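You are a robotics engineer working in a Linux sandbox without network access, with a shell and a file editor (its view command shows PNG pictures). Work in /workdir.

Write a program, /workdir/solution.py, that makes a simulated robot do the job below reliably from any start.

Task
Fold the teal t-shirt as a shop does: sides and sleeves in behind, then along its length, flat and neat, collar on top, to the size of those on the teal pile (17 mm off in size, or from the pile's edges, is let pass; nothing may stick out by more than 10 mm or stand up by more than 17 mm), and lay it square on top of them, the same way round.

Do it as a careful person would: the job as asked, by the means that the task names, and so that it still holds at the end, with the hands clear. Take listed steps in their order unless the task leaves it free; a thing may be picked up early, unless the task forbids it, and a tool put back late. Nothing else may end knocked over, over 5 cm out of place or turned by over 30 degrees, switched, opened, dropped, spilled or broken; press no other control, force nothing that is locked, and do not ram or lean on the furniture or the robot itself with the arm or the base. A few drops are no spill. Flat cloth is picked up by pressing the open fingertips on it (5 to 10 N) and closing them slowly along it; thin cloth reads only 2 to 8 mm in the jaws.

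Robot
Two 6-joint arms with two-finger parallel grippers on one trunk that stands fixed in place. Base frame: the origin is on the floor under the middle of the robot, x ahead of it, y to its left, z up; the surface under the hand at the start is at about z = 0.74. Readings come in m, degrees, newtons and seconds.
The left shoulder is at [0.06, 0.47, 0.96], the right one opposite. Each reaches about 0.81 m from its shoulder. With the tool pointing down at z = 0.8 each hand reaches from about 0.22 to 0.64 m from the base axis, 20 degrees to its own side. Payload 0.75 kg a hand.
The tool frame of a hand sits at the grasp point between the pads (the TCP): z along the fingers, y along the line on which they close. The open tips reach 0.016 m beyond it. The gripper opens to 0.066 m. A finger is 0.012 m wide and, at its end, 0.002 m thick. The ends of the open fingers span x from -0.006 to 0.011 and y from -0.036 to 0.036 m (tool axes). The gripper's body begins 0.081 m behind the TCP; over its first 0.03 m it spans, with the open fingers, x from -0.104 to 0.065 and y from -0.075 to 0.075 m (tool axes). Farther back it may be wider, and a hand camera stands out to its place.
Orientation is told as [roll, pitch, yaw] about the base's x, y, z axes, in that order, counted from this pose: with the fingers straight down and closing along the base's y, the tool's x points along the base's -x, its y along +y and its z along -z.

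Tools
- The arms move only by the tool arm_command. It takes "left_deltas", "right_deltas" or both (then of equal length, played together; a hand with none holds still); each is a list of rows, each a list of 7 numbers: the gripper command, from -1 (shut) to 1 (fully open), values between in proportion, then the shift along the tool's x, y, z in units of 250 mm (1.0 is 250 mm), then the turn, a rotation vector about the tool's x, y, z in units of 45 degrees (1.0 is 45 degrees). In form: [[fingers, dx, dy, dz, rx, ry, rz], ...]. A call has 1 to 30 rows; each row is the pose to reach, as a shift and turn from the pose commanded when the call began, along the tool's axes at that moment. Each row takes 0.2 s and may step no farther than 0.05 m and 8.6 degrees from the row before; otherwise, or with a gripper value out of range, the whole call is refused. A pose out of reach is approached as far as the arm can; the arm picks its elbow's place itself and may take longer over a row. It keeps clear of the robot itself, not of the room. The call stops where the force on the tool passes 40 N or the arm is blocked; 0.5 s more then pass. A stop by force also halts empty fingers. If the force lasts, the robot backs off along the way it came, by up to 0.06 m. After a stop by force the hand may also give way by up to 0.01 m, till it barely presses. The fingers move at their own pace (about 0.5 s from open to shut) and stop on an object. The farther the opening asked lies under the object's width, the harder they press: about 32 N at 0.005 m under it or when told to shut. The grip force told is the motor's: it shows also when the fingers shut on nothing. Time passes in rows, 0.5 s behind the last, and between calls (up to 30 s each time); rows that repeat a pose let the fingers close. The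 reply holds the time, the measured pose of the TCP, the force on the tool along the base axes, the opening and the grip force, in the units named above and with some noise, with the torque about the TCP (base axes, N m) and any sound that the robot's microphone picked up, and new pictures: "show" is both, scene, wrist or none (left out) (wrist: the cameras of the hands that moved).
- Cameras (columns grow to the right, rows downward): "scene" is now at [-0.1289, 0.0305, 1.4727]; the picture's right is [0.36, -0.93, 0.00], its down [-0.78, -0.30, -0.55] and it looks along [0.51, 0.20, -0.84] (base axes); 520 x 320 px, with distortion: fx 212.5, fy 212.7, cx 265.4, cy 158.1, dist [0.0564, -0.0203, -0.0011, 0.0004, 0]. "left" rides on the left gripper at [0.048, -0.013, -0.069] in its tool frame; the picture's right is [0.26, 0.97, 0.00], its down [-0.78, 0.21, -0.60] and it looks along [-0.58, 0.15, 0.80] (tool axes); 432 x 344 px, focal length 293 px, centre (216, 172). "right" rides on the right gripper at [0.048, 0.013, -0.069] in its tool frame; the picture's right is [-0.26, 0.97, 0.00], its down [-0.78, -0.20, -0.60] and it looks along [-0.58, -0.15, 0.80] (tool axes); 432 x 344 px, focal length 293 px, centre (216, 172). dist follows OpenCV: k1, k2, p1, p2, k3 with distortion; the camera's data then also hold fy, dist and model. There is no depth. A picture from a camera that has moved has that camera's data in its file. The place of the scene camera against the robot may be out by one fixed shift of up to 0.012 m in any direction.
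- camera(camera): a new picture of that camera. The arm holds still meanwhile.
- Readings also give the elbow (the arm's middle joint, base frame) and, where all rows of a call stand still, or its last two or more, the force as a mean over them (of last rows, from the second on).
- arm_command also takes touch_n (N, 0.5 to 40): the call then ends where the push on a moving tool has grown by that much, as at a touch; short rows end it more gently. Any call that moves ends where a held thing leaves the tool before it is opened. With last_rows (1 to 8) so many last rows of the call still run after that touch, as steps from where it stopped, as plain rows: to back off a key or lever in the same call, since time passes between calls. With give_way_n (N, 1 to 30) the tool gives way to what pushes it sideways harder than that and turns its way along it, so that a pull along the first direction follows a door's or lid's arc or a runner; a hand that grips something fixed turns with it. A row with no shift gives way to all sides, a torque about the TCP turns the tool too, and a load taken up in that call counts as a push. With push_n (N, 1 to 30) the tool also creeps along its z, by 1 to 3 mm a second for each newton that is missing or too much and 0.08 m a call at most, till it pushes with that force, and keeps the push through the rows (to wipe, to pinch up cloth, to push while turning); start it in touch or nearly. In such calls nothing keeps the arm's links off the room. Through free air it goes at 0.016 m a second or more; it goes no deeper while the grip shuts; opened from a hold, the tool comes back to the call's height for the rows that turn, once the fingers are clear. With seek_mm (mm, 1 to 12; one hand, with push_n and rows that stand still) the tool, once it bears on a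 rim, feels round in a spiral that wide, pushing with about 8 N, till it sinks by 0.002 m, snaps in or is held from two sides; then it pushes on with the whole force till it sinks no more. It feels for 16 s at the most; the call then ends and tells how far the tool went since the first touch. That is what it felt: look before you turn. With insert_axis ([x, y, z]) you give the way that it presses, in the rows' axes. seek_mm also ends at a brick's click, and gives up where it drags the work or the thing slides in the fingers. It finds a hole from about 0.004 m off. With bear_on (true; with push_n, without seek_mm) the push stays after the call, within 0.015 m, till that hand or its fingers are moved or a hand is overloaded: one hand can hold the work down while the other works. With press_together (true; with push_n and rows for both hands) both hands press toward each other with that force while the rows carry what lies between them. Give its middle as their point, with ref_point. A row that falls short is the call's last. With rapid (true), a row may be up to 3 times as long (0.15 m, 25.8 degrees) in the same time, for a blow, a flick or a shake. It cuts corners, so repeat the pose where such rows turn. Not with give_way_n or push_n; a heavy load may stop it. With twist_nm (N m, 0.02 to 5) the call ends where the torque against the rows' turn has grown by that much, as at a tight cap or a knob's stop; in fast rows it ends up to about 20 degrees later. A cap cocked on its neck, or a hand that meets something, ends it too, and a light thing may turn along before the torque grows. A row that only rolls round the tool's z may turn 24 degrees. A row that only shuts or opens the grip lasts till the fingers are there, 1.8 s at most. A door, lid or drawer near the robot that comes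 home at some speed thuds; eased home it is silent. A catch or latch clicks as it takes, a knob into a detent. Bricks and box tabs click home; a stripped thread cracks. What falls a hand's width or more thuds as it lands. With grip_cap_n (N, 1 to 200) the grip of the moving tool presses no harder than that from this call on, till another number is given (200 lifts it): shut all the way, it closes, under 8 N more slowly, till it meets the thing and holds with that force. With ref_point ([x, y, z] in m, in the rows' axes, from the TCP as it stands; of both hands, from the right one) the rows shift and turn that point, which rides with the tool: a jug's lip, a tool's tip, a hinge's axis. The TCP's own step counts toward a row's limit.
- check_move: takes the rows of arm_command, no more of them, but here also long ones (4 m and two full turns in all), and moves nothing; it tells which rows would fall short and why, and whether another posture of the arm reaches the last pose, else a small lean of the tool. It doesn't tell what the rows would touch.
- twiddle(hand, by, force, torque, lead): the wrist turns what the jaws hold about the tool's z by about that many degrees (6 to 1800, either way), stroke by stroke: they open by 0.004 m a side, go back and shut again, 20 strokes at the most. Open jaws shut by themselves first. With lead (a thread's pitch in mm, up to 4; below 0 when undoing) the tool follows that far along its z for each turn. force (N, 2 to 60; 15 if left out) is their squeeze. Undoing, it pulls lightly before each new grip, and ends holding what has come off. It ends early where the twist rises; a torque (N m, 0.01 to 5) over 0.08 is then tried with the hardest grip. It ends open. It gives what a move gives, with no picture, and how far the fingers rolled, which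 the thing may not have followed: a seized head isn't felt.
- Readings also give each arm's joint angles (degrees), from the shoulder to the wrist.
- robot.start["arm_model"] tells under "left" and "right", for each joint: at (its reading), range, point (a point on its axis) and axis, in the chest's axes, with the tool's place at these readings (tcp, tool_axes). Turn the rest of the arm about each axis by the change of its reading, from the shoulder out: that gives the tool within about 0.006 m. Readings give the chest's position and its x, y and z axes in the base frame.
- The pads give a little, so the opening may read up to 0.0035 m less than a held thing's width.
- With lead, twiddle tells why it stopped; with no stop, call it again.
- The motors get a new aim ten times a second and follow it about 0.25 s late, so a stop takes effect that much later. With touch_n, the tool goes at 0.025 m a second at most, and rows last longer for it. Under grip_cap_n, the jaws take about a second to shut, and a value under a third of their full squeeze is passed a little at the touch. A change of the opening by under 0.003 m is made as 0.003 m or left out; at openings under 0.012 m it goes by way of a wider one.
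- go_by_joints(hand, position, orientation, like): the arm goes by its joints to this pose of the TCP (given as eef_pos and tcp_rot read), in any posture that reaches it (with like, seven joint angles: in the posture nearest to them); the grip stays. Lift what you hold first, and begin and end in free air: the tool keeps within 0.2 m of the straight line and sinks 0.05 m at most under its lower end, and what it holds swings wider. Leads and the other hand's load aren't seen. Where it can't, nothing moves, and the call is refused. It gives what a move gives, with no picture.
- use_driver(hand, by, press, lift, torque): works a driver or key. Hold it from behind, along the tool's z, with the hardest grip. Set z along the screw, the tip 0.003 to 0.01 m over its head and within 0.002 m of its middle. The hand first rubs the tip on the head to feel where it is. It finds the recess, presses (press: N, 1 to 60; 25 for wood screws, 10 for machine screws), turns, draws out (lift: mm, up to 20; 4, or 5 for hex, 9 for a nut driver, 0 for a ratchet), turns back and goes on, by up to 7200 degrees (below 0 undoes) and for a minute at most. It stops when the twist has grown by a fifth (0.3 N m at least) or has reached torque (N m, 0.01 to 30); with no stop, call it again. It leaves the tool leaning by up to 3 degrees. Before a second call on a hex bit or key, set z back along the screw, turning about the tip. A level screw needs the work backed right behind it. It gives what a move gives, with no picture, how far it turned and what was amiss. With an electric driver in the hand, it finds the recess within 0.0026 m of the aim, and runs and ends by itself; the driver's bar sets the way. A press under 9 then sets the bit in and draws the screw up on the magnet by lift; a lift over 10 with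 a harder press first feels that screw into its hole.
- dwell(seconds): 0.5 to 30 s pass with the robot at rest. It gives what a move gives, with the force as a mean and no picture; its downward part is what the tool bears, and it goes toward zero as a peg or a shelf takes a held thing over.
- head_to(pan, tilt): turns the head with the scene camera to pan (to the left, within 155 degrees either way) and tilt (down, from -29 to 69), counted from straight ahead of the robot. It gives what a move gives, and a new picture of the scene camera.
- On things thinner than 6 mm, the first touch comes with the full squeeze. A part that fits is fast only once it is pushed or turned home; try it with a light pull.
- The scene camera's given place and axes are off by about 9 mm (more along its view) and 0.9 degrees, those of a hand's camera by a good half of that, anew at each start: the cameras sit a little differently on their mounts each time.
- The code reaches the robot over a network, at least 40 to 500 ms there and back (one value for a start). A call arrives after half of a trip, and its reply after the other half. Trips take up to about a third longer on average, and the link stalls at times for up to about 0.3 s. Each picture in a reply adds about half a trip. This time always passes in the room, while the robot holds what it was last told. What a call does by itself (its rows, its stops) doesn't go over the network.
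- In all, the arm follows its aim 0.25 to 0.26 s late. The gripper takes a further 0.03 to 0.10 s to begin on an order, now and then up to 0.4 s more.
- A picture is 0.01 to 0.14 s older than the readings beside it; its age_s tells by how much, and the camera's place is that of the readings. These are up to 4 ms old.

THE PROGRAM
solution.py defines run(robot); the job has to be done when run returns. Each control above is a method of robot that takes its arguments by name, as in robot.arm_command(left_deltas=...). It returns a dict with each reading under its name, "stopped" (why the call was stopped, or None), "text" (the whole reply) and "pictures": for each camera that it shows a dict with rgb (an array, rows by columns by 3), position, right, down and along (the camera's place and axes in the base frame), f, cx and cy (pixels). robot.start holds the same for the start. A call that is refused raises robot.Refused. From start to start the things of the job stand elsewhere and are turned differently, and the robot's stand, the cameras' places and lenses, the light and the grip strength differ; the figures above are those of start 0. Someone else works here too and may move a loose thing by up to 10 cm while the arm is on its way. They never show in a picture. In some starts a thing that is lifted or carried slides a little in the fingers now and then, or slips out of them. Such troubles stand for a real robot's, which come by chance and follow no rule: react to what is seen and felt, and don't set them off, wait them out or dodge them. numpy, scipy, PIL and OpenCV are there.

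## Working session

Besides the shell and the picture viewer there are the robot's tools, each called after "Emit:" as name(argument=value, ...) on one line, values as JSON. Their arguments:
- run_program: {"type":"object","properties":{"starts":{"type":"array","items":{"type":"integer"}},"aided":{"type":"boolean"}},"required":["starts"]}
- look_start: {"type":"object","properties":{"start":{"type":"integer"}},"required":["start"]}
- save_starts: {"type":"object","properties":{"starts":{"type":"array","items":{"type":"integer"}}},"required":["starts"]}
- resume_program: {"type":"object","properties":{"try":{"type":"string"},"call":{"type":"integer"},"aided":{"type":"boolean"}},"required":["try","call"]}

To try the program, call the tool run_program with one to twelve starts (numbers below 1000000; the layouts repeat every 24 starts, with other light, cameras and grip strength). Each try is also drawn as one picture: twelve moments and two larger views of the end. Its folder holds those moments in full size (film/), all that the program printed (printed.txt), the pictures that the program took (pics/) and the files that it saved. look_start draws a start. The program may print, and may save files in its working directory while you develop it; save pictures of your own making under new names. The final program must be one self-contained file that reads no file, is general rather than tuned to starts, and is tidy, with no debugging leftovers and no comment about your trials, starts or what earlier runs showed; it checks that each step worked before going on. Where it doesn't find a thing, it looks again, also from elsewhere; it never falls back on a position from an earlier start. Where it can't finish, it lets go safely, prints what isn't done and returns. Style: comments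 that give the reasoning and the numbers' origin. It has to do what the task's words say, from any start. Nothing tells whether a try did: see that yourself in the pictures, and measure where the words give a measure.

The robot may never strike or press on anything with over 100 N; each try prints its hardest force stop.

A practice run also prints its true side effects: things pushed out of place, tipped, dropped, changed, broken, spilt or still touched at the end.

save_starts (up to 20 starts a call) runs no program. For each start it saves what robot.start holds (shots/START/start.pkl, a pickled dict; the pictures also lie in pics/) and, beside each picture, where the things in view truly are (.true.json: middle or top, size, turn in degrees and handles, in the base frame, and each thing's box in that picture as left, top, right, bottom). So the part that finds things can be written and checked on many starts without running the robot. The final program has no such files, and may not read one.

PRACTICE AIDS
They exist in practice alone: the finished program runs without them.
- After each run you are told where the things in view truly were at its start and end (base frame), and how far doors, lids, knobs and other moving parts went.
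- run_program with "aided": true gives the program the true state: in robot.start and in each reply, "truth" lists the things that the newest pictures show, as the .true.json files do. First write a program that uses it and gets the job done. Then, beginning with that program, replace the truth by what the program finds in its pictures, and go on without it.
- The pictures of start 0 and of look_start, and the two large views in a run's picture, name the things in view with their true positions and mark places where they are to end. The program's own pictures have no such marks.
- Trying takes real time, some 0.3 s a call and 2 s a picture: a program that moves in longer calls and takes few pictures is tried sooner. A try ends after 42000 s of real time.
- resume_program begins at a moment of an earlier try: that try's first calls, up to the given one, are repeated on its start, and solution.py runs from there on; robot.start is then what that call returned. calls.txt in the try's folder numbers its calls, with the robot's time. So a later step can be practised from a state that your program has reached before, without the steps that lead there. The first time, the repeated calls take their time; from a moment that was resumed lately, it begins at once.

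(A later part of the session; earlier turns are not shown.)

```bash
cd /workdir && cat src/b_vision.py
```

```text
# ---------------------------------------------------------------- pictures

class View:
    """A picture with its camera, corrected by a turn and a shift in the camera's own axes."""

    def __init__(self, picture, correction=np.zeros(6)):
        self.picture = picture
        self.rgb = np.asarray(picture['rgb'], np.float32)
        axes = np.column_stack([picture['right'], picture['down'], picture['along']])
        self.eye = np.array(picture['position']) + axes @ correction[3:]
        self.axes = axes @ Rotation.from_rotvec(correction[:3]).as_matrix()

    def pixels(self, points):
        p = self.picture
        local = (points - self.eye) @ self.axes
        depth = np.maximum(local[..., 2], 1e-3)
        x, y = np.clip(local[..., 0] / depth, -2, 2), np.clip(local[..., 1] / depth, -2, 2)
        k1, k2, p1, p2, k3 = p.get('dist', (0, 0, 0, 0, 0))
        r2 = x * x + y * y
        radial = np.maximum(1 + r2 * (k1 + r2 * (k2 + r2 * k3)), 0.8)
        u = x * radial + 2 * p1 * x * y + p2 * (r2 + 2 * x * x)
        v = y * radial + 2 * p2 * x * y + p1 * (r2 + 2 * y * y)
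        return np.stack([u * p['f'] + p['cx'], v * p.get('fy', p['f']) + p['cy']], -1)

    def colours(self, grid, height):
        """The picture laid out on a grid of (x, y) places at this height; black where it ends."""
        points = np.concatenate([grid, np.full(grid.shape[:2] + (1,), TABLE + height)], -1)
        at = self.pixels(points).astype(np.float32)
        return cv2.remap(self.rgb, at[..., 0], at[..., 1], cv2.INTER_LINEAR)

    def patches(self, grid, height, without=None):
        """The outlines of the teal patches on a grid, as (x, y) points, largest first.

        What the solid with the corners `without` covers in the picture is left out.
        """
        cell = grid[1, 0, 0] - grid[0, 0, 0]
        teal = tealness(self.colours(grid, height))
        if without is not None:
            rays = without - self.eye
            cover = self.eye[:2] + rays[:, :2] * ((TABLE + height - self.eye[2]) / rays[:, 2:])
            cv2.fillConvexPoly(teal, cv2.convexHull(cells_of(cover, grid)), -1.0)
        sure = cv2.morphologyEx((teal > 0.07).astype(np.uint8), cv2.MORPH_OPEN, np.ones((3, 3)))
        # The edge lies half way from wood to cloth; the grey robot does too, so only next to sure cloth.
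        mask = (cv2.dilate(sure, np.ones((5, 5))) > 0) & (teal > -0.03)
        contours, _ = cv2.findContours(mask.astype(np.uint8), cv2.RETR_EXTERNAL, cv2.CHAIN_APPROX_NONE)
        contours = sorted(contours, key=cv2.contourArea, reverse=True)
        return [grid[c[:, 0, 1], c[:, 0, 0]] for c in contours if cv2.contourArea(c) * cell ** 2 > 1e-4]


def grid_round(centre, reach, cell):
    """Places (x, y) in rows and columns, out to reach on each side of centre."""
    xs, ys = (np.arange(c - r, c + r, cell) for c, r in zip(centre, np.broadcast_to(reach, 2)))
    return np.stack(np.meshgrid(xs, ys, indexing='ij'), -1)


def cells_of(places, grid):
    """The column and the row of each place on a grid, as OpenCV takes them."""
    cells = np.round((places - grid[0, 0]) / (grid[1, 0, 0] - grid[0, 0, 0]))
    return np.ascontiguousarray(cells[:, ::-1], np.int32)


def tealness(rgb):
    """About +0.2 on the cloth, -0.25 on wood and 0 on the robot, in light and in shadow."""
    return (np.minimum(rgb[..., 1], rgb[..., 2]) - rgb[..., 0]) / (rgb.sum(-1) + 10)


def area(outline):
    return cv2.contourArea(cv2.convexHull(outline.astype(np.float32)))


def depths(outline, points):
    """How deep each point lies inside the convex hull of an outline; below 0 outside it."""
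    hull = cv2.convexHull(outline.astype(np.float32))
    return np.array([cv2.pointPolygonTest(hull, tuple(point), True) for point in points])


def farthest(points, way, band=0.002):
    """The middle of the points that lie farthest along a direction."""
    if not len(points):
        raise Trouble('a part of the shirt is not in view')
    along = points @ way
    return points[along >= along.max() - band].mean(0)


def edge(outline, outward, middle, reach):
    """A point on the outline's straight edge and its normal, from the stretch within reach of middle."""
    along = left_of(outward)
    places = (outline - middle) @ along
    rim = [farthest(outline[near], outward, 0.001) for near in
           (np.abs(places - place) < 0.003 for place in np.arange(-reach, reach, 0.005)) if near.any()]
    if len(rim) < 8:
        raise Trouble('an edge of the shirt is not in view')
    x, y = ((np.array(rim) - middle) @ np.column_stack([along, outward])).T
    slope, offset = siegelslopes(y, x)          # by medians first, so a hand before the edge does no harm
    close = np.abs(y - offset - slope * x) <= max(0.005, np.median(np.abs(y - offset - slope * x)))
    slope, offset = np.polyfit(x[close], y[close], 1)
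    return middle + offset * outward, unit(outward - slope * along)


def printed_area(view, outline, height):
    """How much of what lies well within an outline is not teal (m2)."""
    grid = grid_round((outline.min(0) + outline.max(0)) / 2, np.ptp(outline, axis=0) / 2 + 0.01, 0.002)
    inside = cv2.fillPoly(np.zeros(grid.shape[:2], np.uint8), [cells_of(outline, grid)], 1)
    well_inside = cv2.erode(inside, np.ones((15, 15))) > 0
    return np.sum(well_inside & (tealness(view.colours(grid, height)) < 0.04)) * 0.002 ** 2


def white_hills(view, outline, height):
    """The places (4 mm2 each) of each print of white hills, 55 cm2 in size, that lies within an outline."""
    grid = grid_round((outline.min(0) + outline.max(0)) / 2, np.ptp(outline, axis=0) / 2 + 0.05, 0.002)
    inside = cv2.fillConvexPoly(np.zeros(grid.shape[:2], np.uint8), cv2.convexHull(cells_of(outline, grid)), 1)
    rgb = view.colours(grid, height)
    # In blue light the white is twice as bright as the cloth, the wood and the print's yellow.
    cloth, white = np.percentile(rgb[inside > 0, 2], (50, 97))
    _, labels = cv2.connectedComponents((rgb[..., 2] > (cloth + white) / 2).astype(np.uint8))
    sizes = np.bincount(labels[inside > 0])
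    found = [grid[(labels == label) & (tealness(rgb) < 0.09)] for label in np.flatnonzero(sizes > 600) if label]
    return [hills for hills in found if 800 < len(hills) < 2000]


def visible_tip(pose):
    """The last 5 mm of the fingers are too thin for the scene camera; their middle lies at tool x = 2.5 mm."""
    return pose.tip + pose.axes @ np.array([0.0025, 0.0, -0.005])


def fingertip_pixel(view, empty, pose):
    """Where the shut fingers end in a scene picture, or None; empty is that picture without the hands."""
    expected, behind = view.pixels(np.array([visible_tip(pose), pose.tip - 0.03 * pose.axes[:, 2]]))
    pointing = unit(expected - behind)
    offsets = np.stack(np.meshgrid(*[np.arange(-16, 16, 0.2)] * 2), -1)
    at = (expected + offsets).astype(np.float32)
    now, before = (cv2.remap(v.rgb, at[..., 0], at[..., 1], cv2.INTER_LINEAR) for v in (view, empty))
    if np.mean(tealness(before) < -0.05) < 0.9:
        return None
    ratio = now[..., 0] / (before[..., 0] + 1)
    # Half way from the wood's brightness to the black fingers'.
    dark = ratio < (np.percentile(ratio, 75) + np.percentile(ratio, 3)) / 2
    count, labels, stats, _ = cv2.connectedComponentsWithStats(dark.astype(np.uint8))
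    if count < 2 or np.percentile(ratio, 3) > 0.55:
        return None
    end = farthest(offsets[labels == 1 + np.argmax(stats[1:, cv2.CC_STAT_AREA])], pointing, 0.8)
    return expected + end if np.abs(end).max() < 13 else None


def scene_correction(picture, tips, pixels):
    """The camera's turn and shift that bring the fingertips to their pixels.

    The residuals are weighed by what is stated of them: the arms read to about a pixel, and the
    camera is off by about 0.9 degrees and, with its fixed shift, by about 12 mm.
    """
    spread = np.array([math.radians(0.7)] * 3 + [0.009] * 3)

    def residuals(scaled):
        return np.append(View(picture, scaled * spread).pixels(tips) - pixels, scaled)
    return least_squares(residuals, np.zeros(6), loss='soft_l1', f_scale=2.0).x * spread


def wrist_correction(pictures, pose):
    """The hand camera's shift across its view that puts the shut fingertips at their peak in its pictures."""
    # The fingers ride with the camera, so they alone are dark in every picture.
    bright = cv2.GaussianBlur(np.max([np.asarray(p['rgb'], np.float32).max(-1) for p in pictures], 0), (0, 0), 1.0)
    view = View(pictures[-1])
    peak = pose.tip + 0.0085 * pose.axes[:, 0]      # the corner of the fingers' end that faces the camera
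    expected = view.pixels(peak)
    u, v = np.round(expected).astype(int)
    window = bright[v - 60:v + 70, u - 70:u + 70].astype(np.uint8)
    dark = cv2.threshold(window, 0, 1, cv2.THRESH_BINARY_INV | cv2.THRESH_OTSU)[1]
    _, labels, stats, _ = cv2.connectedComponentsWithStats(dark)
    rows, columns = np.nonzero(labels == 1 + np.argmax(stats[1:, cv2.CC_STAT_AREA]))
    found = farthest(np.column_stack([columns + u - 70, rows + v - 60]), np.array([0, -1]), 2)
    depth = (peak - view.eye) @ view.axes[:, 2]
    return np.array([0, 0, 0, *((expected - found) * depth / view.picture['f']), 0])
```

```bash
cd /workdir && sed -n 1,420p src/c_job.py
```

```text
# ---------------------------------------------------------------- places and sizes

# The goods' sizes: a shirt of the pile, the pile of three, and the loose shirt when it lies flat.
PILE_WIDTH, PILE_LENGTH, PILE_HEIGHT = 0.189, 0.229, 0.062
HALF_BODY, SHIRT_LENGTH = 0.1625, 0.44
# The folds, each at the cuffs and at the hem. They are round, and relax by some 20 mm in all when the
# shirt is turned over. The strip tapers, so that its hem half will lie hidden under its collar half.
NEAR_FOLD = 0.09, 0.082         # from the shirt's middle
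STRIP = 0.157, 0.14             # from the near fold to the far one
HEM_SHORT = 0.016               # the hem ends this far short of the collar's tips
# Where the hands let go, from the pile's near end (along, across, turn): the crease reaches 49 mm
# behind the fingertips, and the shirt, which is thicker at one side, settles a little to the right.
LAY = 0.049, 0.003, -2
NEAREST = 0.222                 # low, upright fingers meet the robot's body at x = 0.21
REACH = 0.7                     # from its shoulder, a hand pinches this far out, pitched by 42 degrees
CLEAR = 0.045                   # twice what the fingertips may lie from where they are read and seen
HEAD = -15, 47                  # pan and tilt that take in all that the arms reach
TABLE_GRID = grid_round((0.56, -0.2), (0.36, 0.65), 0.002)
# The right hand's camera in its tool frame, from the robot's description.
RIGHT_CAMERA = np.array([0.048, 0.013, -0.069])
RIGHT_CAMERA_AXES = np.array([[-0.26, 0.97, 0.0], [-0.78, -0.2, -0.6], [-0.58, -0.15, 0.8]])

# A corner to pinch: where the scene camera sees it, the direction in which it is the outermost bit,
# the way from it to the middle of the grip, the direction of the outer finger, how the hand stands,
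# its opening, the height of the outline, the most that the jaws may read, and the corner's shape.
Corner = namedtuple('Corner', 'place outward inset outer yaw pitch roll opening height thickest shape',
                    defaults=[0.0, 0.0, 0.04, 0.004, 0.02, 'pointed'])


def outermost(outline, shape='heaped', **ways):
    """For each hand, the bit of a heap that lies farthest out in its direction, as a corner to pinch.

    The bite is shallow, since other layers of a heap begin some 40 mm inside its outermost one.
    """
    corners = {}
    for hand, way in ways.items():
        place = farthest(outline, direction(way))
        inward = unit(outline.mean(0) - place)
        # Each hand's body stands out 80 mm ahead of its pitched fingers.
        if any(np.linalg.norm(place - other.place) < 0.16 for other in corners.values()):
            raise Trouble('the hands have no room side by side')
        # Close to its shoulder, a pitched hand would be in line with the forearm, and the wrist would lock.
        pitch = np.interp(np.linalg.norm(place - SHOULDER[hand][:2]), (0.28, 0.42), (0, 14))
        corners[hand] = Corner(place, direction(way), 0.014 * inward, -inward, bearing(hand, place), pitch,
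                               opening=0.046, shape=shape)
    return corners


class Frame(namedtuple('Frame', 'origin along')):
    """A level frame; `across` points to the left of `along`."""

    @property
    def across(self):
        return left_of(self.along)

    def at(self, along, across):
        return self.origin + along * self.along + across * self.across

    def of(self, points):
        return (np.asarray(points)[..., :2] - self.origin) @ np.column_stack([self.along, self.across])

    def turn_to(self, other):
        return wrap(heading(other.along) - heading(self.along))

    def way_to(self, other):
        """What `moved` takes to arrive at the other frame."""
        return (*self.of(other.origin), self.turn_to(other))

    def near(self, other, distance, degrees):
        return np.linalg.norm(self.origin - other.origin) < distance and abs(self.turn_to(other)) < degrees

    def moved(self, along, across=0.0, turn=0.0):
        return Frame(self.at(along, across), direction(heading(self.along) + turn))

    def toward(self, other, share):
        return Frame(self.origin + (other.origin - self.origin) * share,
                     direction(heading(self.along) + self.turn_to(other) * share))

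    def rim(self, outline, side, places):
        """How far the outline reaches to the left (side 1) or right (side -1) at these places along the frame."""
        along, across = self.of(outline).T
        return np.array([np.max(side * across[np.abs(along - place) < 0.005], initial=0.0) for place in places])


# Where the hands let go of the shirt that they have spread: aslant, so that the right cuff ends within
# reach of the left hand and the hem within that of the right one.
SPREAD = Frame(np.array([0.359, 0.079]), direction(-15))
# The same while they have not found both cuffs yet: all its corners have to end within reach.
NEARBY = Frame(np.array([0.325, 0.04]), AHEAD)
# Where the shirt is drawn to for its folds: from the collar, toward the hem.
CROSSWISE = Frame(np.array([0.388, 0.36]), direction(-92))
# Side by side where both hands reach them: the folded shirt before it is turned over, and the pile.
STAGE = Frame(np.array([0.36, 0.1]), direction(-15))
BENCH = Frame(np.array([0.375, -0.19]), direction(0))


# ---------------------------------------------------------------- the pile

def print_frame(hills, roughly=None):
    """The frame of a folded shirt, toward its collar, by its print; that direction may be roughly known.

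    On the pile's shirts the hills lie 50 mm behind the middle and 4 mm to its left. They taper toward
    the collar, and their long axis is 1.9 degrees off the shirt's width.
    """
    middle = hills.mean(0)
    up = np.linalg.svd(hills - middle, full_matrices=False)[2][1]
    sense = np.sum(((hills - middle) @ up) ** 3) if roughly is None else up @ roughly
    return Frame(middle, direction(heading(np.sign(sense) * up) + 1.9)).moved(0.05, -0.004)


def folded_shirts(view, grid, height, roughly=None):
    """The frame and the outline of each shirt in view that lies folded with its print on top."""
    # The print may cut an outline into pieces.
    pieces = [piece for piece in view.patches(grid, height) if area(piece) > 0.0005]
    outlines = [np.concatenate([other for other in pieces if np.linalg.norm(other.mean(0) - piece.mean(0)) < 0.17])
                for piece in pieces]
    return [(print_frame(hills, roughly), outline) for outline in outlines if area(outline) > 0.015
            for hills in white_hills(view, outline, height)]


def pile_corners(pile, margin=0.0):
    return np.array([pile.at(end * (PILE_LENGTH / 2 + margin), side * (PILE_WIDTH / 2 + margin))
                     for end in (-1, 1) for side in (-1, 1)])


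class Stroke(namedtuple('Stroke', 'pile side length bend')):
    """A push of the pile with the right hand's two open fingertips.

    It goes toward side (degrees from the pile's collar) and turns the pile by bend (degrees a metre).
    """

    def frame(self, gone):
        """The pile's middle and the direction of the push, when the stroke has gone this far."""
        turn = self.bend * gone
        return self.pile.moved(0, 0, self.side + turn / 2).moved(gone, 0, turn / 2)

    def end(self):
        return self.frame(self.length).moved(0, 0, -self.side)

    def pusher(self, gone, clear=0.0):
        """To bend the pile's way, the push has to pass its middle by the curvature times its half depth squared.

        The fingers widen upward; pitched, only their tips touch. From behind the wrist has less room for that.
        """
        frame = self.frame(gone)
        depth, pitch = (PILE_WIDTH / 2, 26) if self.side else (PILE_LENGTH / 2, 18)
        place = frame.at(-depth - clear, -depth ** 2 * math.radians(self.bend))
        return Pose(over(place, 0.011), pitched(heading(frame.along), pitch))

    def possible(self, margin):
        """Within reach, over the table (its near edge lies at x < 0.225) and clear of the robot.

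        The wrist meets the robot's body at x = 0.21; that body ends at y = -0.7.
        """
        for gone, clear in (0, CLEAR), (0, 0), (self.length, 0):
            tip, axes, _ = self.pusher(gone, clear)
            span, _, bend, turn = posture('right', tip, axes)
            if min(0.625 + clear - span, tip[0] - 0.245, max(tip[0] - WRIST * axes[0, 2] - 0.21, -0.7 - tip[1]),
                   0.002 * (126 - bend), 0.002 * (172 - abs(turn))) < margin:
                return False
        return True


def way_home(pile, home, most=4, margin=0.0, bound=np.inf):
    """The best of the ways of up to so many strokes that bring the pile home: its cost and its strokes.

    The cost is the miss in metres, with 30 degrees as 4 cm, and 7 mm or more for each stroke; ways
    that cost more than bound are of no interest. The pile stays on the fingers round a bend of 400
    degrees a metre. It ends some 15 mm from where a stroke should take it, so later ones need that room.
    """
    distance = np.linalg.norm(pile.origin - home.origin)
    best = math.hypot(distance, pile.turn_to(home) * 0.04 / 30), []
    if not most or max(0.007 * math.ceil(distance / 0.24), distance - 0.24 * most) > min(bound, best[0]):
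        return best
    for side in -90, 0, 90:
        ahead = pile.moved(0, 0, side).of(home.origin)[0]
        lengths = {min(distance, longest) for longest in (0.24, 0.14, 0.07)[:most] if ahead > 0.02}
        if not margin and abs(ahead) < 0.07:
            lengths |= {0.05, 0.1}      # to turn the pile, the first stroke may also take it beyond home
        for length in sorted(lengths, reverse=True):
            for turn in 0, -13, 13, -26, 26, -39, 39:
                stroke = Stroke(pile, side, length, turn / length)
                price = 0.007 + 0.004 * (stroke.bend / 400) ** 2
                if abs(stroke.bend) < 400 and stroke.possible(margin):
                    cost, rest = way_home(stroke.end(), home, most - 1, 0.015, min(bound, best[0]) - price)
                    if cost + price < best[0]:
                        best = cost + price, [stroke, *rest]
    return best


# ---------------------------------------------------------------- the job

class Job:
    def __init__(self, robot):
        self.robot = robot
        self.arms = Arms(robot)
        self.correction = {camera: np.zeros(6) for camera in ('scene', *HANDS)}
        self.pile = self.home = None
        self.laid = None        # once the shirt lies on the pile: the way from the frame of its print to the pile's
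        self.way = []           # the stations through which the cloth was carried since it was pinched

    # ---- looking

    def view(self, camera):
        return View(self.arms.reading['pictures'][camera], self.correction[camera])

    def look_down(self, frame, height):
        """The right hand's view from straight above; from 0.4 m, a folded shirt fits between the open fingers."""
        aimed = np.column_stack([np.append(frame.along, 0), np.append(-frame.across, 0), -UP])
        axes = aimed @ Rotation.from_matrix(RIGHT_CAMERA_AXES).as_matrix()
        station = {'right': Pose(over(frame.origin, height + 0.4) - axes @ (RIGHT_CAMERA - TIP * UP), axes, OPEN)}
        self.arms.move(station, station)
        self.arms.move(self.against_trail(station), show='wrist')
        return self.view('right')

    def stand_back(self, *before, hands=HANDS):
        """Takes the hands up and aside, where they hide neither the shirt nor the pile."""
        aside = {h: Pose(np.array([0.3, 0.45 * SIDE[h], 1.12]), pitched(-20 * SIDE[h], 25), OPEN) for h in hands}
        if self.arms.move(*before, aside, show='scene'):
            return
        for hand in hands:
            self.arms.free(hand, aside[hand])
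        self.arms.move(aside, show='scene')

    def turn_head(self, pan=0, tilt=0):
        self.arms.reading = self.robot.head_to(pan=HEAD[0] + pan, tilt=HEAD[1] + tilt)
        return self.view('scene')

    def seek(self, what, find):
        """What find makes of the newest scene picture; failing that, of new ones from here and from other sides."""
        found = find(self.view('scene'))
        for pan, tilt in (0, 0), (-25, 0), (25, 5), (-45, -10), (0, 15):
            if found is not None:
                break
            found = find(self.turn_head(pan, tilt))
            self.turn_head()
        if found is None:
            raise Trouble(what + ' is not in view')
        return found

    def shirt(self, height=0.005):
        """The outline of the loose shirt: the largest teal patch beside the pile."""
        pile = np.array([over(corner, z) for corner in pile_corners(self.pile, 0.02) for z in (0, PILE_HEIGHT)])
        return self.seek('the shirt', lambda view: next(
            (patch for patch in view.patches(TABLE_GRID, height, pile) if area(patch) > 0.008), None))

    def calibrate(self):
        """Finds how the cameras sit, by showing them the shut fingertips at places all over the table."""
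        self.stand_back()
        empty = self.turn_head()
        tips, pixels, close_ups = [], [], {hand: [] for hand in HANDS}
        for places in (((0.27, 0.22), (0.27, -0.15)), ((0.42, 0.2), (0.45, -0.2)), ((0.58, 0.15), (0.6, -0.2)),
                       ((0.55, 0.03), (0.66, -0.42)), ((0.27, 0.05), (0.6, -0.6))):
            station = {h: reaching(h, over(place, 0.12), pitched(-70 * SIDE[h], 30), gap=0.0)
                       for h, place in zip(HANDS, places)}
            self.arms.move(station, station, show='both')
            for hand in HANDS:
                close_ups[hand].append(self.arms.reading['pictures'][hand])
                pixel = fingertip_pixel(self.view('scene'), empty, self.arms.pose(hand))
                if pixel is not None:
                    tips.append(visible_tip(self.arms.pose(hand)))
                    pixels.append(pixel)
        if tips:
            self.correction['scene'] = scene_correction(empty.picture, np.array(tips), np.array(pixels))
        for hand in HANDS:
            self.correction[hand] = wrist_correction(close_ups[hand], self.arms.pose(hand))
        self.stand_back()

    def folded(self, height, near=None):
        """The frame of the folded shirt nearest to a frame, or else of the one that is best centred on its print."""
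        def find(view):
            found = folded_shirts(view, TABLE_GRID, height, near and near.along)
            misses = [np.linalg.norm(frame.origin - (near.origin if near else outline.mean(0)))
                      for frame, outline in found]
            return found[np.argmin(misses)][0] if found and min(misses) < (0.3 if near else 0.05) else None
        return self.seek('a folded shirt with its print on top', find)

    def find_pile(self, near=None):
        """The print lies 3 mm under the pile's highest point, and 26 mm over it on the freshly folded shirt."""
        if self.laid is None:
            self.pile = self.folded(PILE_HEIGHT - 0.003, near)
        else:
            self.pile = self.folded(PILE_HEIGHT + 0.026, near).moved(*self.laid)

    def track_pile(self):
        """Looks for the pile anew; where someone else has put it meanwhile is its new place."""
        before = self.pile
        self.find_pile(before)
        if not self.pile.near(before, 0.015, 8):
            self.home = Frame(self.home.origin + self.pile.origin - before.origin,
                              direction(heading(self.home.along) + before.turn_to(self.pile)))

    def corner_close_up(self, hand, corner):
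        """The corner as the hand's own camera sees it, or None."""
        # The higher a corner stands, the farther it may be from where the scene camera sees it.
        window = {'pointed': 0.035, 'rolled': 0.035, 'rounded': 0.05, 'heaped': 0.062}[corner.shape]
        patches = self.view(hand).patches(grid_round(corner.place, 0.07, 0.001), corner.height)
        if corner.shape == 'rounded':
            # The pile may stand close by: only the patch that the corner belongs to counts.
            inside = tuple(corner.place - 0.03 * corner.outward)
            patches = sorted(patches, key=lambda p: cv2.pointPolygonTest(p.astype(np.float32), inside, True))[-1:]
        near = [p[np.linalg.norm(p - corner.place, axis=1) < window] for p in patches]
        if not any(len(p) for p in near):
            return None
        near = np.concatenate(near)
        if corner.shape == 'rounded':
            sides = [direction(heading(corner.outward) + turn) for turn in (-45, 45)]
            found = sum((near @ side).max() * side for side in sides)
        else:
            # A rolled-up cuff ends bluntly: take the middle of that end.
            found = farthest(near, corner.outward, 0.002 if corner.shape == 'pointed' else 0.008)
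        return found if np.linalg.norm(found - corner.place) < window - 0.004 else None

    def body_frame(self, outline):
        """The frame of the crosswise shirt, by its far side seam, with the origin at the collar; and its length."""
        hem = farthest(outline, direction(-45))
        point, normal = edge(outline, AHEAD, hem + [0, 0.11], 0.09)
        frame = Frame(point - HALF_BODY * normal, -left_of(normal))
        ends = frame.of(outline)[:, 0]
        return frame.moved(ends.min()), np.ptp(ends)

    def near_fold_frame(self):
        """The crosswise shirt's outline, and a frame in the middle of its near fold that points to the hem."""
        outline = self.shirt()
        point, normal = edge(outline, -AHEAD, (outline.min(0) + outline.max(0)) / 2, 0.18)
        return outline, Frame(point, left_of(normal))

    def rectangle(self, along, reach, height=0.006):
        """The folded shirt's frame, length and width; along is roughly its long direction."""
        outline = self.shirt(height)
        (left, left_normal), (right, right_normal) = (edge(outline, side * left_of(along), outline.mean(0), reach)
                                                      for side in (1, -1))
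        frame = Frame((left + right) / 2, -left_of(unit(left_normal - right_normal)))
        ends = frame.of(outline)[:, 0]
        return frame.moved((ends.min() + ends.max()) / 2), np.ptp(ends), (left - right) @ frame.across

    def half_folded(self):
        """Whether the shirt lies flat on its face, with a straight fold near the robot and the far sleeve out."""
        outline = self.shirt()
        frame, length = self.body_frame(outline)
        cuff = frame.of(farthest(outline, unit(frame.across - 0.35 * frame.along)))
        fold = frame.rim(outline, -1, np.arange(0.02, 0.41, 0.02))
        neckline = outline[np.linalg.norm(outline - frame.origin, axis=1) < 0.045]
        # On the flat shirt the cuff lies 0.11 m from the collar's tips and 0.245 m from the middle,
        # and the neckline dips by 11 mm; a collar that is folded over shows no dip.
        return (abs(length - SHIRT_LENGTH) < 0.02 and np.linalg.norm(cuff - (0.11, 0.245)) < 0.045
                and depths(outline, neckline).max(initial=0.0) > 0.0045
                and 0.03 < fold.min() and fold.max() < 0.115 and fold[-8:].mean() > NEAR_FOLD[1] - 0.028
                and printed_area(self.view('scene'), outline, 0.005) < 0.001)

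    def strip(self):
        """The frame of the shirt with both sides folded in, from the collar toward the hem."""
        frame, length, _ = self.rectangle(direction(-90), 0.17)
        if abs(length - SHIRT_LENGTH) > 0.04 or np.ptp(frame.of(self.shirt())[:, 1]) > STRIP[0] + 0.06:
            raise Trouble('the sides do not lie folded in')
        return frame.moved(-length / 2)

    def strip_astray(self):
        """The left arm meets the robot's body when it reaches for the hem at less than x = 0.28."""
        return farthest(self.shirt(), direction(-135))[0] < 0.3 or not self.strip().near(CROSSWISE, 0.06, 8)

    def packet(self, along):
        """The frame (toward the crease) and the length of the folded shirt while it lies face down."""
        frame, length, width = self.rectangle(along, 0.08, 0.015)
        if abs(length - PILE_LENGTH) > 0.045 or abs(width - PILE_WIDTH) > 0.045:
            raise Trouble('the shirt does not lie folded')
        return frame, length

    def from_above(self, height):
        """The frame and the outline of the pile's top shirt, as the right hand sees them from straight above."""
        for aside in 0, 0.02, -0.02:
            view = self.look_down(self.pile.moved(0, aside, -90), PILE_HEIGHT)
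            self.stand_back(hands=('right',))
            grid = grid_round(self.pile.origin, 0.18, 0.001)
            for frame, outline in folded_shirts(view, grid, height, self.pile.along):
                if frame.near(self.pile, 0.08, 20):
                    return frame, outline
        raise Trouble('the pile has no neat shirt on top')

    # ---- handling

    def close_on(self, station, push):
        """Presses the open fingertips down and closes them; a hair's shift in each row keeps it to its 0.2 s."""
        closing = [{h: Pose(p.tip + 0.0006 * (i % 2 == 0) * p.axes[:, 0], p.axes, share * p.gap)
                    for h, p in station.items()} for i, share in enumerate((0.6, 0.2, 0, 0, 0))]
        if not self.arms.move(*[station] * 5, *closing, push_n=push, show='both'):
            # Cloth that buckles between the fingers may be taken for a slip, which ends the call.
            self.arms.move(*[{h: self.arms.aim[h] for h in station}] * 3, push_n=6, show='both')

    def pinch(self, corners, hover=0.035, back=0.0, via=()):
        """Pinches corners off the table, {hand: Corner}, and tells where they lay; a hand that misses aims anew.

        The hands first look from this far above and behind; their cameras see little of what lies behind the fingers.
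        """
        arms = self.arms
        corners, places = dict(corners), {}
        self.way = []

        def grip_axes(hand, place):
            """The wrist leans outward, so that the outer finger bears on the table; each try leans anew."""
            corner = corners[hand]
            roll = corner.roll + (0, 4, -3, 7)[tried]
            return pressing(hand, over(place, 0.002), corner.yaw, corner.pitch, corner.outer, roll)

        def above(height):
            return {h: Pose(over(c.place + c.inset - back * direction(c.yaw), height),
                            grip_axes(h, c.place + c.inset), OPEN) for h, c in corners.items()}
        for tried in range(4):
            if not arms.move(*(() if tried else via), above(hover + 0.04), above(hover + 0.007), show='wrist'):
                raise Trouble('a corner cannot be reached')
            for hand, corner in corners.items():
                places[hand] = self.corner_close_up(hand, corner)
                if places[hand] is None:
                    raise Trouble('a corner is not where it was seen')
                corners[hand] = corner._replace(place=places[hand])
            # The soft joints trail their aim by millimetres: take that out on the way down, twice.
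            for height in 0.024, 0.011:
                station = {}
                for hand, corner in corners.items():
```

```bash
cd /workdir && sed -n 420,740p src/c_job.py
```

```text
                for hand, corner in corners.items():
                    aim = over(corner.place + corner.inset, height) - self.trail(hand)
                    axes = grip_axes(hand, aim[:2])
                    # Pressing goes on along the fingers, by about 8 mm.
                    station[hand] = Pose(aim - np.append(0.008 * axes[:2, 2], 0), axes, corner.opening)
                if not arms.move(station):
                    raise Trouble('a corner cannot be reached')
            self.close_on(station, min(6 + tried, 8))
            for hand, corner in list(corners.items()):
                if not arms.holds(hand) or arms.gap(hand) < 0.0008:
                    corners[hand] = corner._replace(inset=corner.inset - 0.005 * corner.outer)
                elif arms.gap(hand) > corner.thickest and tried < 2:
                    corners[hand] = corner._replace(inset=corner.inset + 0.004 * corner.outer)
                else:
                    del corners[hand]
            if not corners:
                return places
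            # Opening wide on the table would drag the cloth along.
            arms.move(*({h: Pose(arms.aim[h].tip + rise * UP, arms.aim[h].axes, 0.013) for h in corners}
                        for rise in (0.01, 0.04)))
        raise Trouble('the cloth does not come into the fingers')

    def carry(self, *stations, **options):
        """Moves with cloth in the hands and checks that it is still there."""
        self.way += [{h: self.arms.aim[h] for h in stations[0]}, *stations]
        done = self.arms.move(*stations, **options)
        if not all(self.arms.holds(hand) for hand in stations[0]):
            raise Trouble('the cloth slipped out of the fingers')
        if not done:
            raise Trouble('a move was cut short')

    def trail(self, hand):
        """How far the soft joints now trail their aim; a tenth is left, so as not to overshoot."""
        return 0.9 * (self.arms.tip(hand) - self.arms.aim[hand].tip)

    def against_trail(self, station):
        return {h: reaching(h, p.tip - self.trail(h), p.axes, gap=p.gap) for h, p in station.items()}

    def let_go(self, **sweeps):
        """Opens a little, brushes each hand's pinched end flat by its sweep, and stands back."""
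        self.way = []
        held = dict(self.arms.aim)

        def off(share, rise, gap=None, aside=0.0):
            shifts = {h: np.append(sweeps.get(h, np.zeros(2)) * share + [0, aside * SIDE[h]], rise) for h in held}
            return {h: reaching(h, p.tip + shifts[h], p.axes, gap=gap) for h, p in held.items()}
        self.stand_back(off(0, 0.001, 0.012), off(0.5, 0.002, 0.025), off(1, 0.004), off(1, 0.07),
                        off(1, 0.14, aside=0.06))

    def glide(self, stations, push, step):
        """Presses the fingertips down where they stand, and slides them through the stations."""
        return self.arms.move(*[stations[0]] * 8, *stations, stations[-1], step=step, push_n=push, show='both')

    def press(self, stations, push, step):
        """Glides through the stations; the hands come and go 5 cm over the pile with the shirt on it."""
        high = max(0.09, TABLE + 0.15 - min(pose.tip[2] for pose in stations[0].values()))
        if self.arms.move(raised(stations[0], high), stations[0]):
            self.glide(stations, push, step)
        last = {hand: self.arms.aim[hand] for hand in stations[0]}
        self.stand_back(raised(last, 0.03), raised(last, high), hands=tuple(last))

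    def slide(self, start, goal, height, push, hands=HANDS, skew=0, part=0.012):
        """Presses shut fingers on a thing and slides it from one frame to another.

        Two hands stand side by side, askew by this angle. They lean apart to clear each other, so
        pressing brings their tips together; parting them by as much keeps cloth taut.
        """
        pair = len(hands) - 1
        stations = []
        for share in np.linspace(0, 1, 6):
            frame, half = start.toward(goal, share).moved(0, 0, skew), 0.065 + part * min(1, 2.5 * share)
            stations.append({h: reaching(h, over(frame.at(0, pair * SIDE[h] * half), height),
                                         pitched(heading(frame.along)), 18 * pair, 0.0) for h in hands})
        self.press(stations, push, 0.03)

    def drag_pile(self, goal):
        """Pressed on with 10 N, the pile's loose shirts slide as one."""
        self.slide(self.pile, goal, PILE_HEIGHT + 0.012, 10, ('right',))
        self.find_pile(goal)

    def push_pile(self, stroke):
        """The fingertips come down well clear of the pile, push it, and leave by the way they came."""
        poses = [stroke.pusher(0, CLEAR), stroke.pusher(0, CLEAR / 2),
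                 *map(stroke.pusher, np.linspace(0, stroke.length, 2 + int(stroke.length / 0.04)))]
        way = [{'right': reaching('right', pose.tip, pose.axes, gap=OPEN)} for pose in poses]
        done = self.arms.move(raised(way[0], 0.14), way[0])
        if stroke.side:
            done = done and self.glide(way, 3, 0.015)
        else:
            # Gliding away from the robot, the fingertips would dig into the table, so here they skim it.
            done = done and all(self.arms.move(self.against_trail(station), step=0.015) for station in way[1:])
        way_out = way[-2::-1] if done else [{'right': self.arms.aim['right']}]
        self.stand_back(*(raised(station, 0.015) for station in way_out), raised(way_out[-1], 0.14), hands=('right',))
        self.find_pile(stroke.end())

    def put_down(self):
        """After a mishap: takes what is still held back the way it came, and lets go."""
        if self.way and any(self.arms.holds(hand) for hand in HANDS):
            reached = np.argmin([sum(np.linalg.norm(p.tip - self.arms.tip(h)) for h, p in station.items())
                                 for station in self.way])
            self.arms.move(*({h: reaching(h, p.tip + 0.02 * UP, p.axes) for h, p in station.items()}
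                             for station in self.way[reached::-1]), step=0.035)
        self.let_go()

    def attempt(self, step, tries=3):
        """Does a step; after a mishap it puts the cloth down and begins the step again with a new look."""
        for left in reversed(range(tries)):
            try:
                self.track_pile()
                return step()
            except Trouble:
                self.put_down()
                if not left:
                    raise

    # ---- from the heap to the first fold

    def make_room(self):
        """Slides the pile aside where it stands in the way of the hem, which will reach y = -0.22."""
        overlap = pile_corners(self.pile)[:, 1].max() + 0.22
        if overlap > 0:
            self.drag_pile(Frame(self.pile.origin - [0, overlap + 0.015], self.pile.along))

    def survey(self):
        self.calibrate()
        self.find_pile()
        self.home = self.pile
        self.make_room()

    def spread(self, goal=SPREAD, widest=0.216, drop=0.35):
        """Lifts what the hands have pinched, shakes it out and draws it onto the table.

        The hands part until the cloth holds them back, and it is told whether they got as far as widest
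        to each side. Held by its cuffs, the shirt is taut at 0.216 m and hangs down by 0.35 m.
        """
        def apart(half, height, pitch=50, yaw=50, frame=Frame(np.array([0.458, 0.0]), AHEAD)):
            return {h: reaching(h, over(frame.at(0, SIDE[h] * half), height),
                                pitched(heading(frame.along) - SIDE[h] * yaw, pitch)) for h in HANDS}
        off = {h: Pose(self.arms.tip(h) + 0.09 * UP, self.arms.aim[h].axes) for h in HANDS}
        high = drop + 0.07
        self.carry(raised(off, 0), apart(widest - 0.08, high))
        for half in np.linspace(widest - 0.06, widest, 4):
            self.carry(apart(half, high))
            # Held back by 10 mm, a soft arm pulls with 4 N.
            held_back = half - (self.arms.tip('left')[1] - self.arms.tip('right')[1]) / 2
            if held_back > 0.01:
                half -= held_back - 0.003
                break
        shakes = [apart(half - 0.01, high + 0.08), apart(half - 0.03, high - 0.06)] * 2
        self.carry(*shakes, apart(half - 0.01, high), apart(half, high), step=0.149, turn=25, rapid=True)
        self.carry(apart(half - 0.002, drop - 0.02, 58, 35, goal.moved(0.136 + drop / 2)),
                   apart(half + 0.002, 0.055, 20, 50, goal.moved(0.075)), apart(half + 0.003, 0.017, 15, 50, goal))
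        self.let_go()
        return held_back <= 0.01

    def open_hem(self):
        """The frame of the spread shirt's hem, pointing away from the robot, and the hem's right end.

        The outline takes in 0.11 m2, and 0.08 where the shirt lies double.
        """
        outline = self.shirt()
        right, left = farthest(outline, direction(-52)), farthest(outline, direction(28))
        frame = Frame((left + right) / 2, -left_of(unit(left - right)))
        seams = np.array([frame.rim(outline, side, (-0.04, -0.09)) for side in (1, -1)])
        if np.abs(seams - HALF_BODY).max() > 0.025 or area(outline) < 0.095:
            raise Trouble('the shirt did not come open')
        return frame, right

    def pinch_outermost(self, **ways):
        """Each hand takes the outermost bit in its direction; if need be, the other one first slides that nearer."""
        for hand, other in HANDS, HANDS[::-1]:
            if hand in ways and not self.arms.holds(other):
                outline = self.shirt(0.008)
                place = farthest(outline, direction(ways[hand]))
                ray = SHOULDER[hand][:2] - place
                if np.linalg.norm(ray) > REACH:
                    start = Frame(place + 0.05 * unit(outline.mean(0) - place), direction(bearing(other, place)))
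                    goal = Frame(start.origin + ray - (REACH - 0.045) * unit(ray), start.along)
                    self.slide(start, goal, 0.025, 5, (other,))
        self.pinch(outermost(self.shirt(0.008), **ways), hover=0.06, back=0.02)

    def pinch_sleeves(self):
        """Takes the heap by its outermost bits to the left and to the right, which are the sleeves."""
        heap = self.shirt(0.01)
        # The left one lies close beside the body, so that hand closes squarely across its tip.
        way = heading(max((ray for ray in heap - heap.mean(0) if abs(heading(ray) - 140) < 30), key=np.linalg.norm))
        corners = outermost(heap, 'pointed', left=way, right=-100)
        self.pinch({**corners, 'left': corners['left']._replace(yaw=way - 180)}, hover=0.06, back=0.02)

    def spread_by_cuffs(self):
        """Where the hands had more than the cuffs, or had them twisted, they take them anew."""
        for left in reversed(range(3)):
            full_span = self.spread()
            ahead = heading(self.open_hem()[0].along)
            if full_span or not left:
                return
            self.pinch_outermost(left=ahead + 105, right=ahead - 105)

    def open_heap(self):
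        self.attempt(self.pinch_sleeves)
        self.spread_by_cuffs()

    def pinch_open_side(self):
        """Takes the right cuff and hem corner of the shirt that lies spread, hem away from the robot."""
        outline, (frame, hem) = self.shirt(), self.open_hem()
        ahead, leftward = frame.along, frame.across
        # The sleeve points away from a place by the armpit.
        outward = unit(farthest(outline, -leftward) - (hem - 0.22 * ahead + 0.05 * leftward))
        cuff = farthest(outline, outward)
        self.pinch({'left': Corner(cuff, outward, -0.003 * outward, outward, bearing('left', cuff), pitch=14, roll=7,
                                   opening=0.034, height=0.008, thickest=0.0045, shape='rolled'),
                    'right': Corner(hem, unit(ahead - leftward), 0.007 * leftward - 0.014 * ahead, -leftward, 20)},
                   via=[{'left': reaching('left', over((0.30, 0.0), 0.16), pitched(-60), 15),
                         'right': reaching('right', over((0.52, -0.2), 0.16), pitched(25), 15)}])
        self.carry({h: Pose(self.arms.tip(h) + 0.055 * UP, self.arms.aim[h].axes) for h in HANDS},
                   {'left': reaching('left', over((0.31, 0.03), 0.24), pitched(-66), 25),
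                    'right': reaching('right', over((0.56, -0.14), 0.18), pitched(0), 25)}, step=0.045)

    def pinch_far_side(self):
        """Takes the far cuff and hem corner of the shirt that lies crosswise, collar to the left."""
        outline, frame = self.near_fold_frame()
        along, across, yaw = frame.along, frame.across, heading(frame.along)
        to_cuff, to_hem = unit(across - 0.35 * along), unit(across + along)
        cuff, hem = farthest(outline, to_cuff), farthest(outline[frame.of(outline)[:, 0] > 0.1], to_hem)
        self.pinch({'left': Corner(cuff, to_cuff, -0.008 * to_cuff, to_cuff, yaw + 20, roll=3, opening=0.034,
                                   thickest=0.0045),
                    'right': Corner(hem, to_hem, -0.007 * across - 0.014 * along, across, yaw, roll=2)})

    def lay_crosswise(self):
        """Hangs the shirt by one side's cuff and hem corner and draws it across the table, toward the robot."""
        def hanging(x, y, height, lean, hem_lower, hem_ahead=0.0, span=0.285):
            half = math.sqrt(span ** 2 - hem_lower ** 2) / 2
            return {'left': reaching('left', over((x, y + half), height), pitched(-75), lean),
                    'right': reaching('right', over((x + hem_ahead, y - half), height - hem_lower), pitched(-60), lean)}
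        # The cuff lies 83 mm farther out than the hem, so it hangs straight with the hem that much lower.
        self.carry(hanging(0.46, 0.01, 0.4, 25, 0.083, 0.03), hanging(0.5, 0.01, 0.52, 45, 0.083), step=0.045)
        # Tilted toward the collar, it lets shoulders that still lie over the back fall open. The lower
        # cuff hangs 0.49 m below the hand, and must not touch the table until it is farthest out.
        self.carry(hanging(0.5, 0.01, 0.51, 45, 0.04), hanging(0.695, 0.02, 0.505, 70, 0.04),
                   hanging(0.7, 0.02, 0.46, 70, 0.04), step=0.042)
        self.carry(hanging(0.507, 0.015, 0.32, 25, 0.045, 0.025, 0.3), hanging(0.28, 0.01, 0.19, 0, 0.072, 0.025, 0.32),
                   step=0.04, show='scene')

    def fold_near_side(self):
        """Lays the side that still hangs from the hands over onto the shirt's back."""
        middle = (self.arms.tip('left') + self.arms.tip('right'))[:2] / 2
        point, normal = edge(self.shirt(), AHEAD, middle + [0.22, -0.06], 0.08)
        frame = Frame(point - HALF_BODY * normal, -left_of(normal))
        frame = frame.moved(frame.of(middle)[0])
        # The grips lie 20 mm inside the cloth's edges, and 0.315 m apart along the shirt.
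        (fold, hem_fold), cuff, hem = NEAR_FOLD, 0.225, 0.142
        slant = (fold - hem_fold) / 0.22

        def sides(at_cuff, at_hem, lean=0):
            """Each hand's place is given across the shirt and over the table."""
            hem_at = np.maximum(frame.at(0.1575 - slant * (at_hem[0] + hem), at_hem[0]), (NEAREST, -np.inf))
            return {'left': reaching('left', over(frame.at(-0.1575, at_cuff[0]), at_cuff[1]), pitched(-90)),
                    'right': reaching('right', over(hem_at, at_hem[1]), leaned(pitched(-80), frame.across, lean))}
        # The hem is first drawn out nearly flat: any slack in it would fold twice.
        self.carry(sides((-fold - 0.03, cuff - fold - 0.003), (-hem + 0.015, 0.04)),
                   sides((-fold - 0.015, cuff - fold), (-hem_fold - 0.005, hem - hem_fold + 0.012)),
                   sides((-fold + 0.04, 0.8 * (cuff - fold)), (-hem_fold + 0.025, hem - hem_fold), 7),
                   sides((cuff - 2 * fold, 0.016), (hem - 2 * hem_fold, 0.016), 16), step=0.03, show='both')
        self.let_go(left=0.012 * frame.across, right=0.018 * frame.across)

    def smooth(self, frame, length, goal=CROSSWISE):
        """Presses on both ends of the shirt, pulls its pleats out and brings it to where the hands reach all over."""
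        # A pull off the middle would bend the shirt. At the collar, the bare back lies between the
        # neckline, 20 mm from the tips, and the folded sleeve, 55 mm from them.
        def pressed(frame, length):
            return {'left': Pose(over(frame.at(0.036, 0.01), 0.014), pitched(-50), 0.0),
                    'right': Pose(over(frame.at(length - 0.06, 0.012), 0.014), pitched(50), 0.0)}
        # The soft arms take up 25 mm of the pull.
        self.press([pressed(frame, length), pressed(goal, SHIRT_LENGTH + 0.025)], 6, 0.015)

    def fold_first_side(self):
        """Lays the spread shirt crosswise on its face, with its near side folded in.

        A shirt that comes to lie badly is hung up anew by its far side, which also turns it over.
        """
        self.attempt(self.pinch_open_side, 2)
        for again in range(4):
            if again:
                self.attempt(self.pinch_far_side)
                self.carry({h: reaching(h, self.arms.tip(h) + [-0.03, 0, 0.12], self.arms.aim[h].axes) for h in HANDS})
            self.lay_crosswise()
            self.fold_near_side()
            self.smooth(*self.body_frame(self.shirt()))
            if self.half_folded():
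                return
        raise Trouble('the shirt does not come to lie flat')

    # ---- the other folds

    def fold_far_side(self):
        """Folds the far side and its sleeve in, so that a strip as wide as the pile is left."""
        frame, length = self.body_frame(self.shirt())
        if not frame.near(CROSSWISE, 0.06, 8):
            self.smooth(frame, length)
        self.pinch_far_side()
        _, frame = self.near_fold_frame()
        along, across, yaw = frame.along, frame.across, heading(frame.along)
        (cuff_along, cuff), (hem_along, hem) = (frame.of(self.arms.tip(hand)) for hand in HANDS)
        fold, hem_fold = STRIP
        cuff_end, hem_end = 2 * fold - cuff, 2 * hem_fold - hem
        # Where a fold runs aslant of the shirt, what is folded over it also shifts along the shirt.
        cuff_slant = (NEAR_FOLD[0] - NEAR_FOLD[1]) / 0.315
        hem_slant = cuff_slant + (fold - hem_fold - NEAR_FOLD[0] + NEAR_FOLD[1]) / 0.22

        def sides(at_cuff, at_hem, turn, lean):
            """Each hand's place is given across the shirt and over the table; leaning, the fingers lay it flat."""
            left = over(frame.at(cuff_along - cuff_slant * (cuff - at_cuff[0]), at_cuff[0]), at_cuff[1])
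            right = over(frame.at(hem_along - hem_slant * (hem - at_hem[0]), at_hem[0]), at_hem[1])
            return {'left': reaching('left', left, leaned(pitched(yaw + turn), -across, min(lean, 12))),
                    'right': reaching('right', right, leaned(pitched(yaw + lean / 2), -across, lean))}
        self.carry(sides((cuff - 0.04, 0.055), (hem - 0.012, 0.035), 15, 0),
                   sides((hem_fold + 0.01, 0.11), (hem_fold + 0.005, 0.072), 0, 0),
                   sides((cuff_end + 0.07, 0.08), (hem_end + 0.035, 0.058), -5, 8), step=0.035)
        # The hands stop short and go on by what the strip is still too wide: a fold moves half as far as its edge.
        # They stay over the layers below, so as not to drag them. The round folds bulge by 11 mm in all.
        rest, middle = 0.025, np.arange(-0.05, 0.07, 0.02)
```

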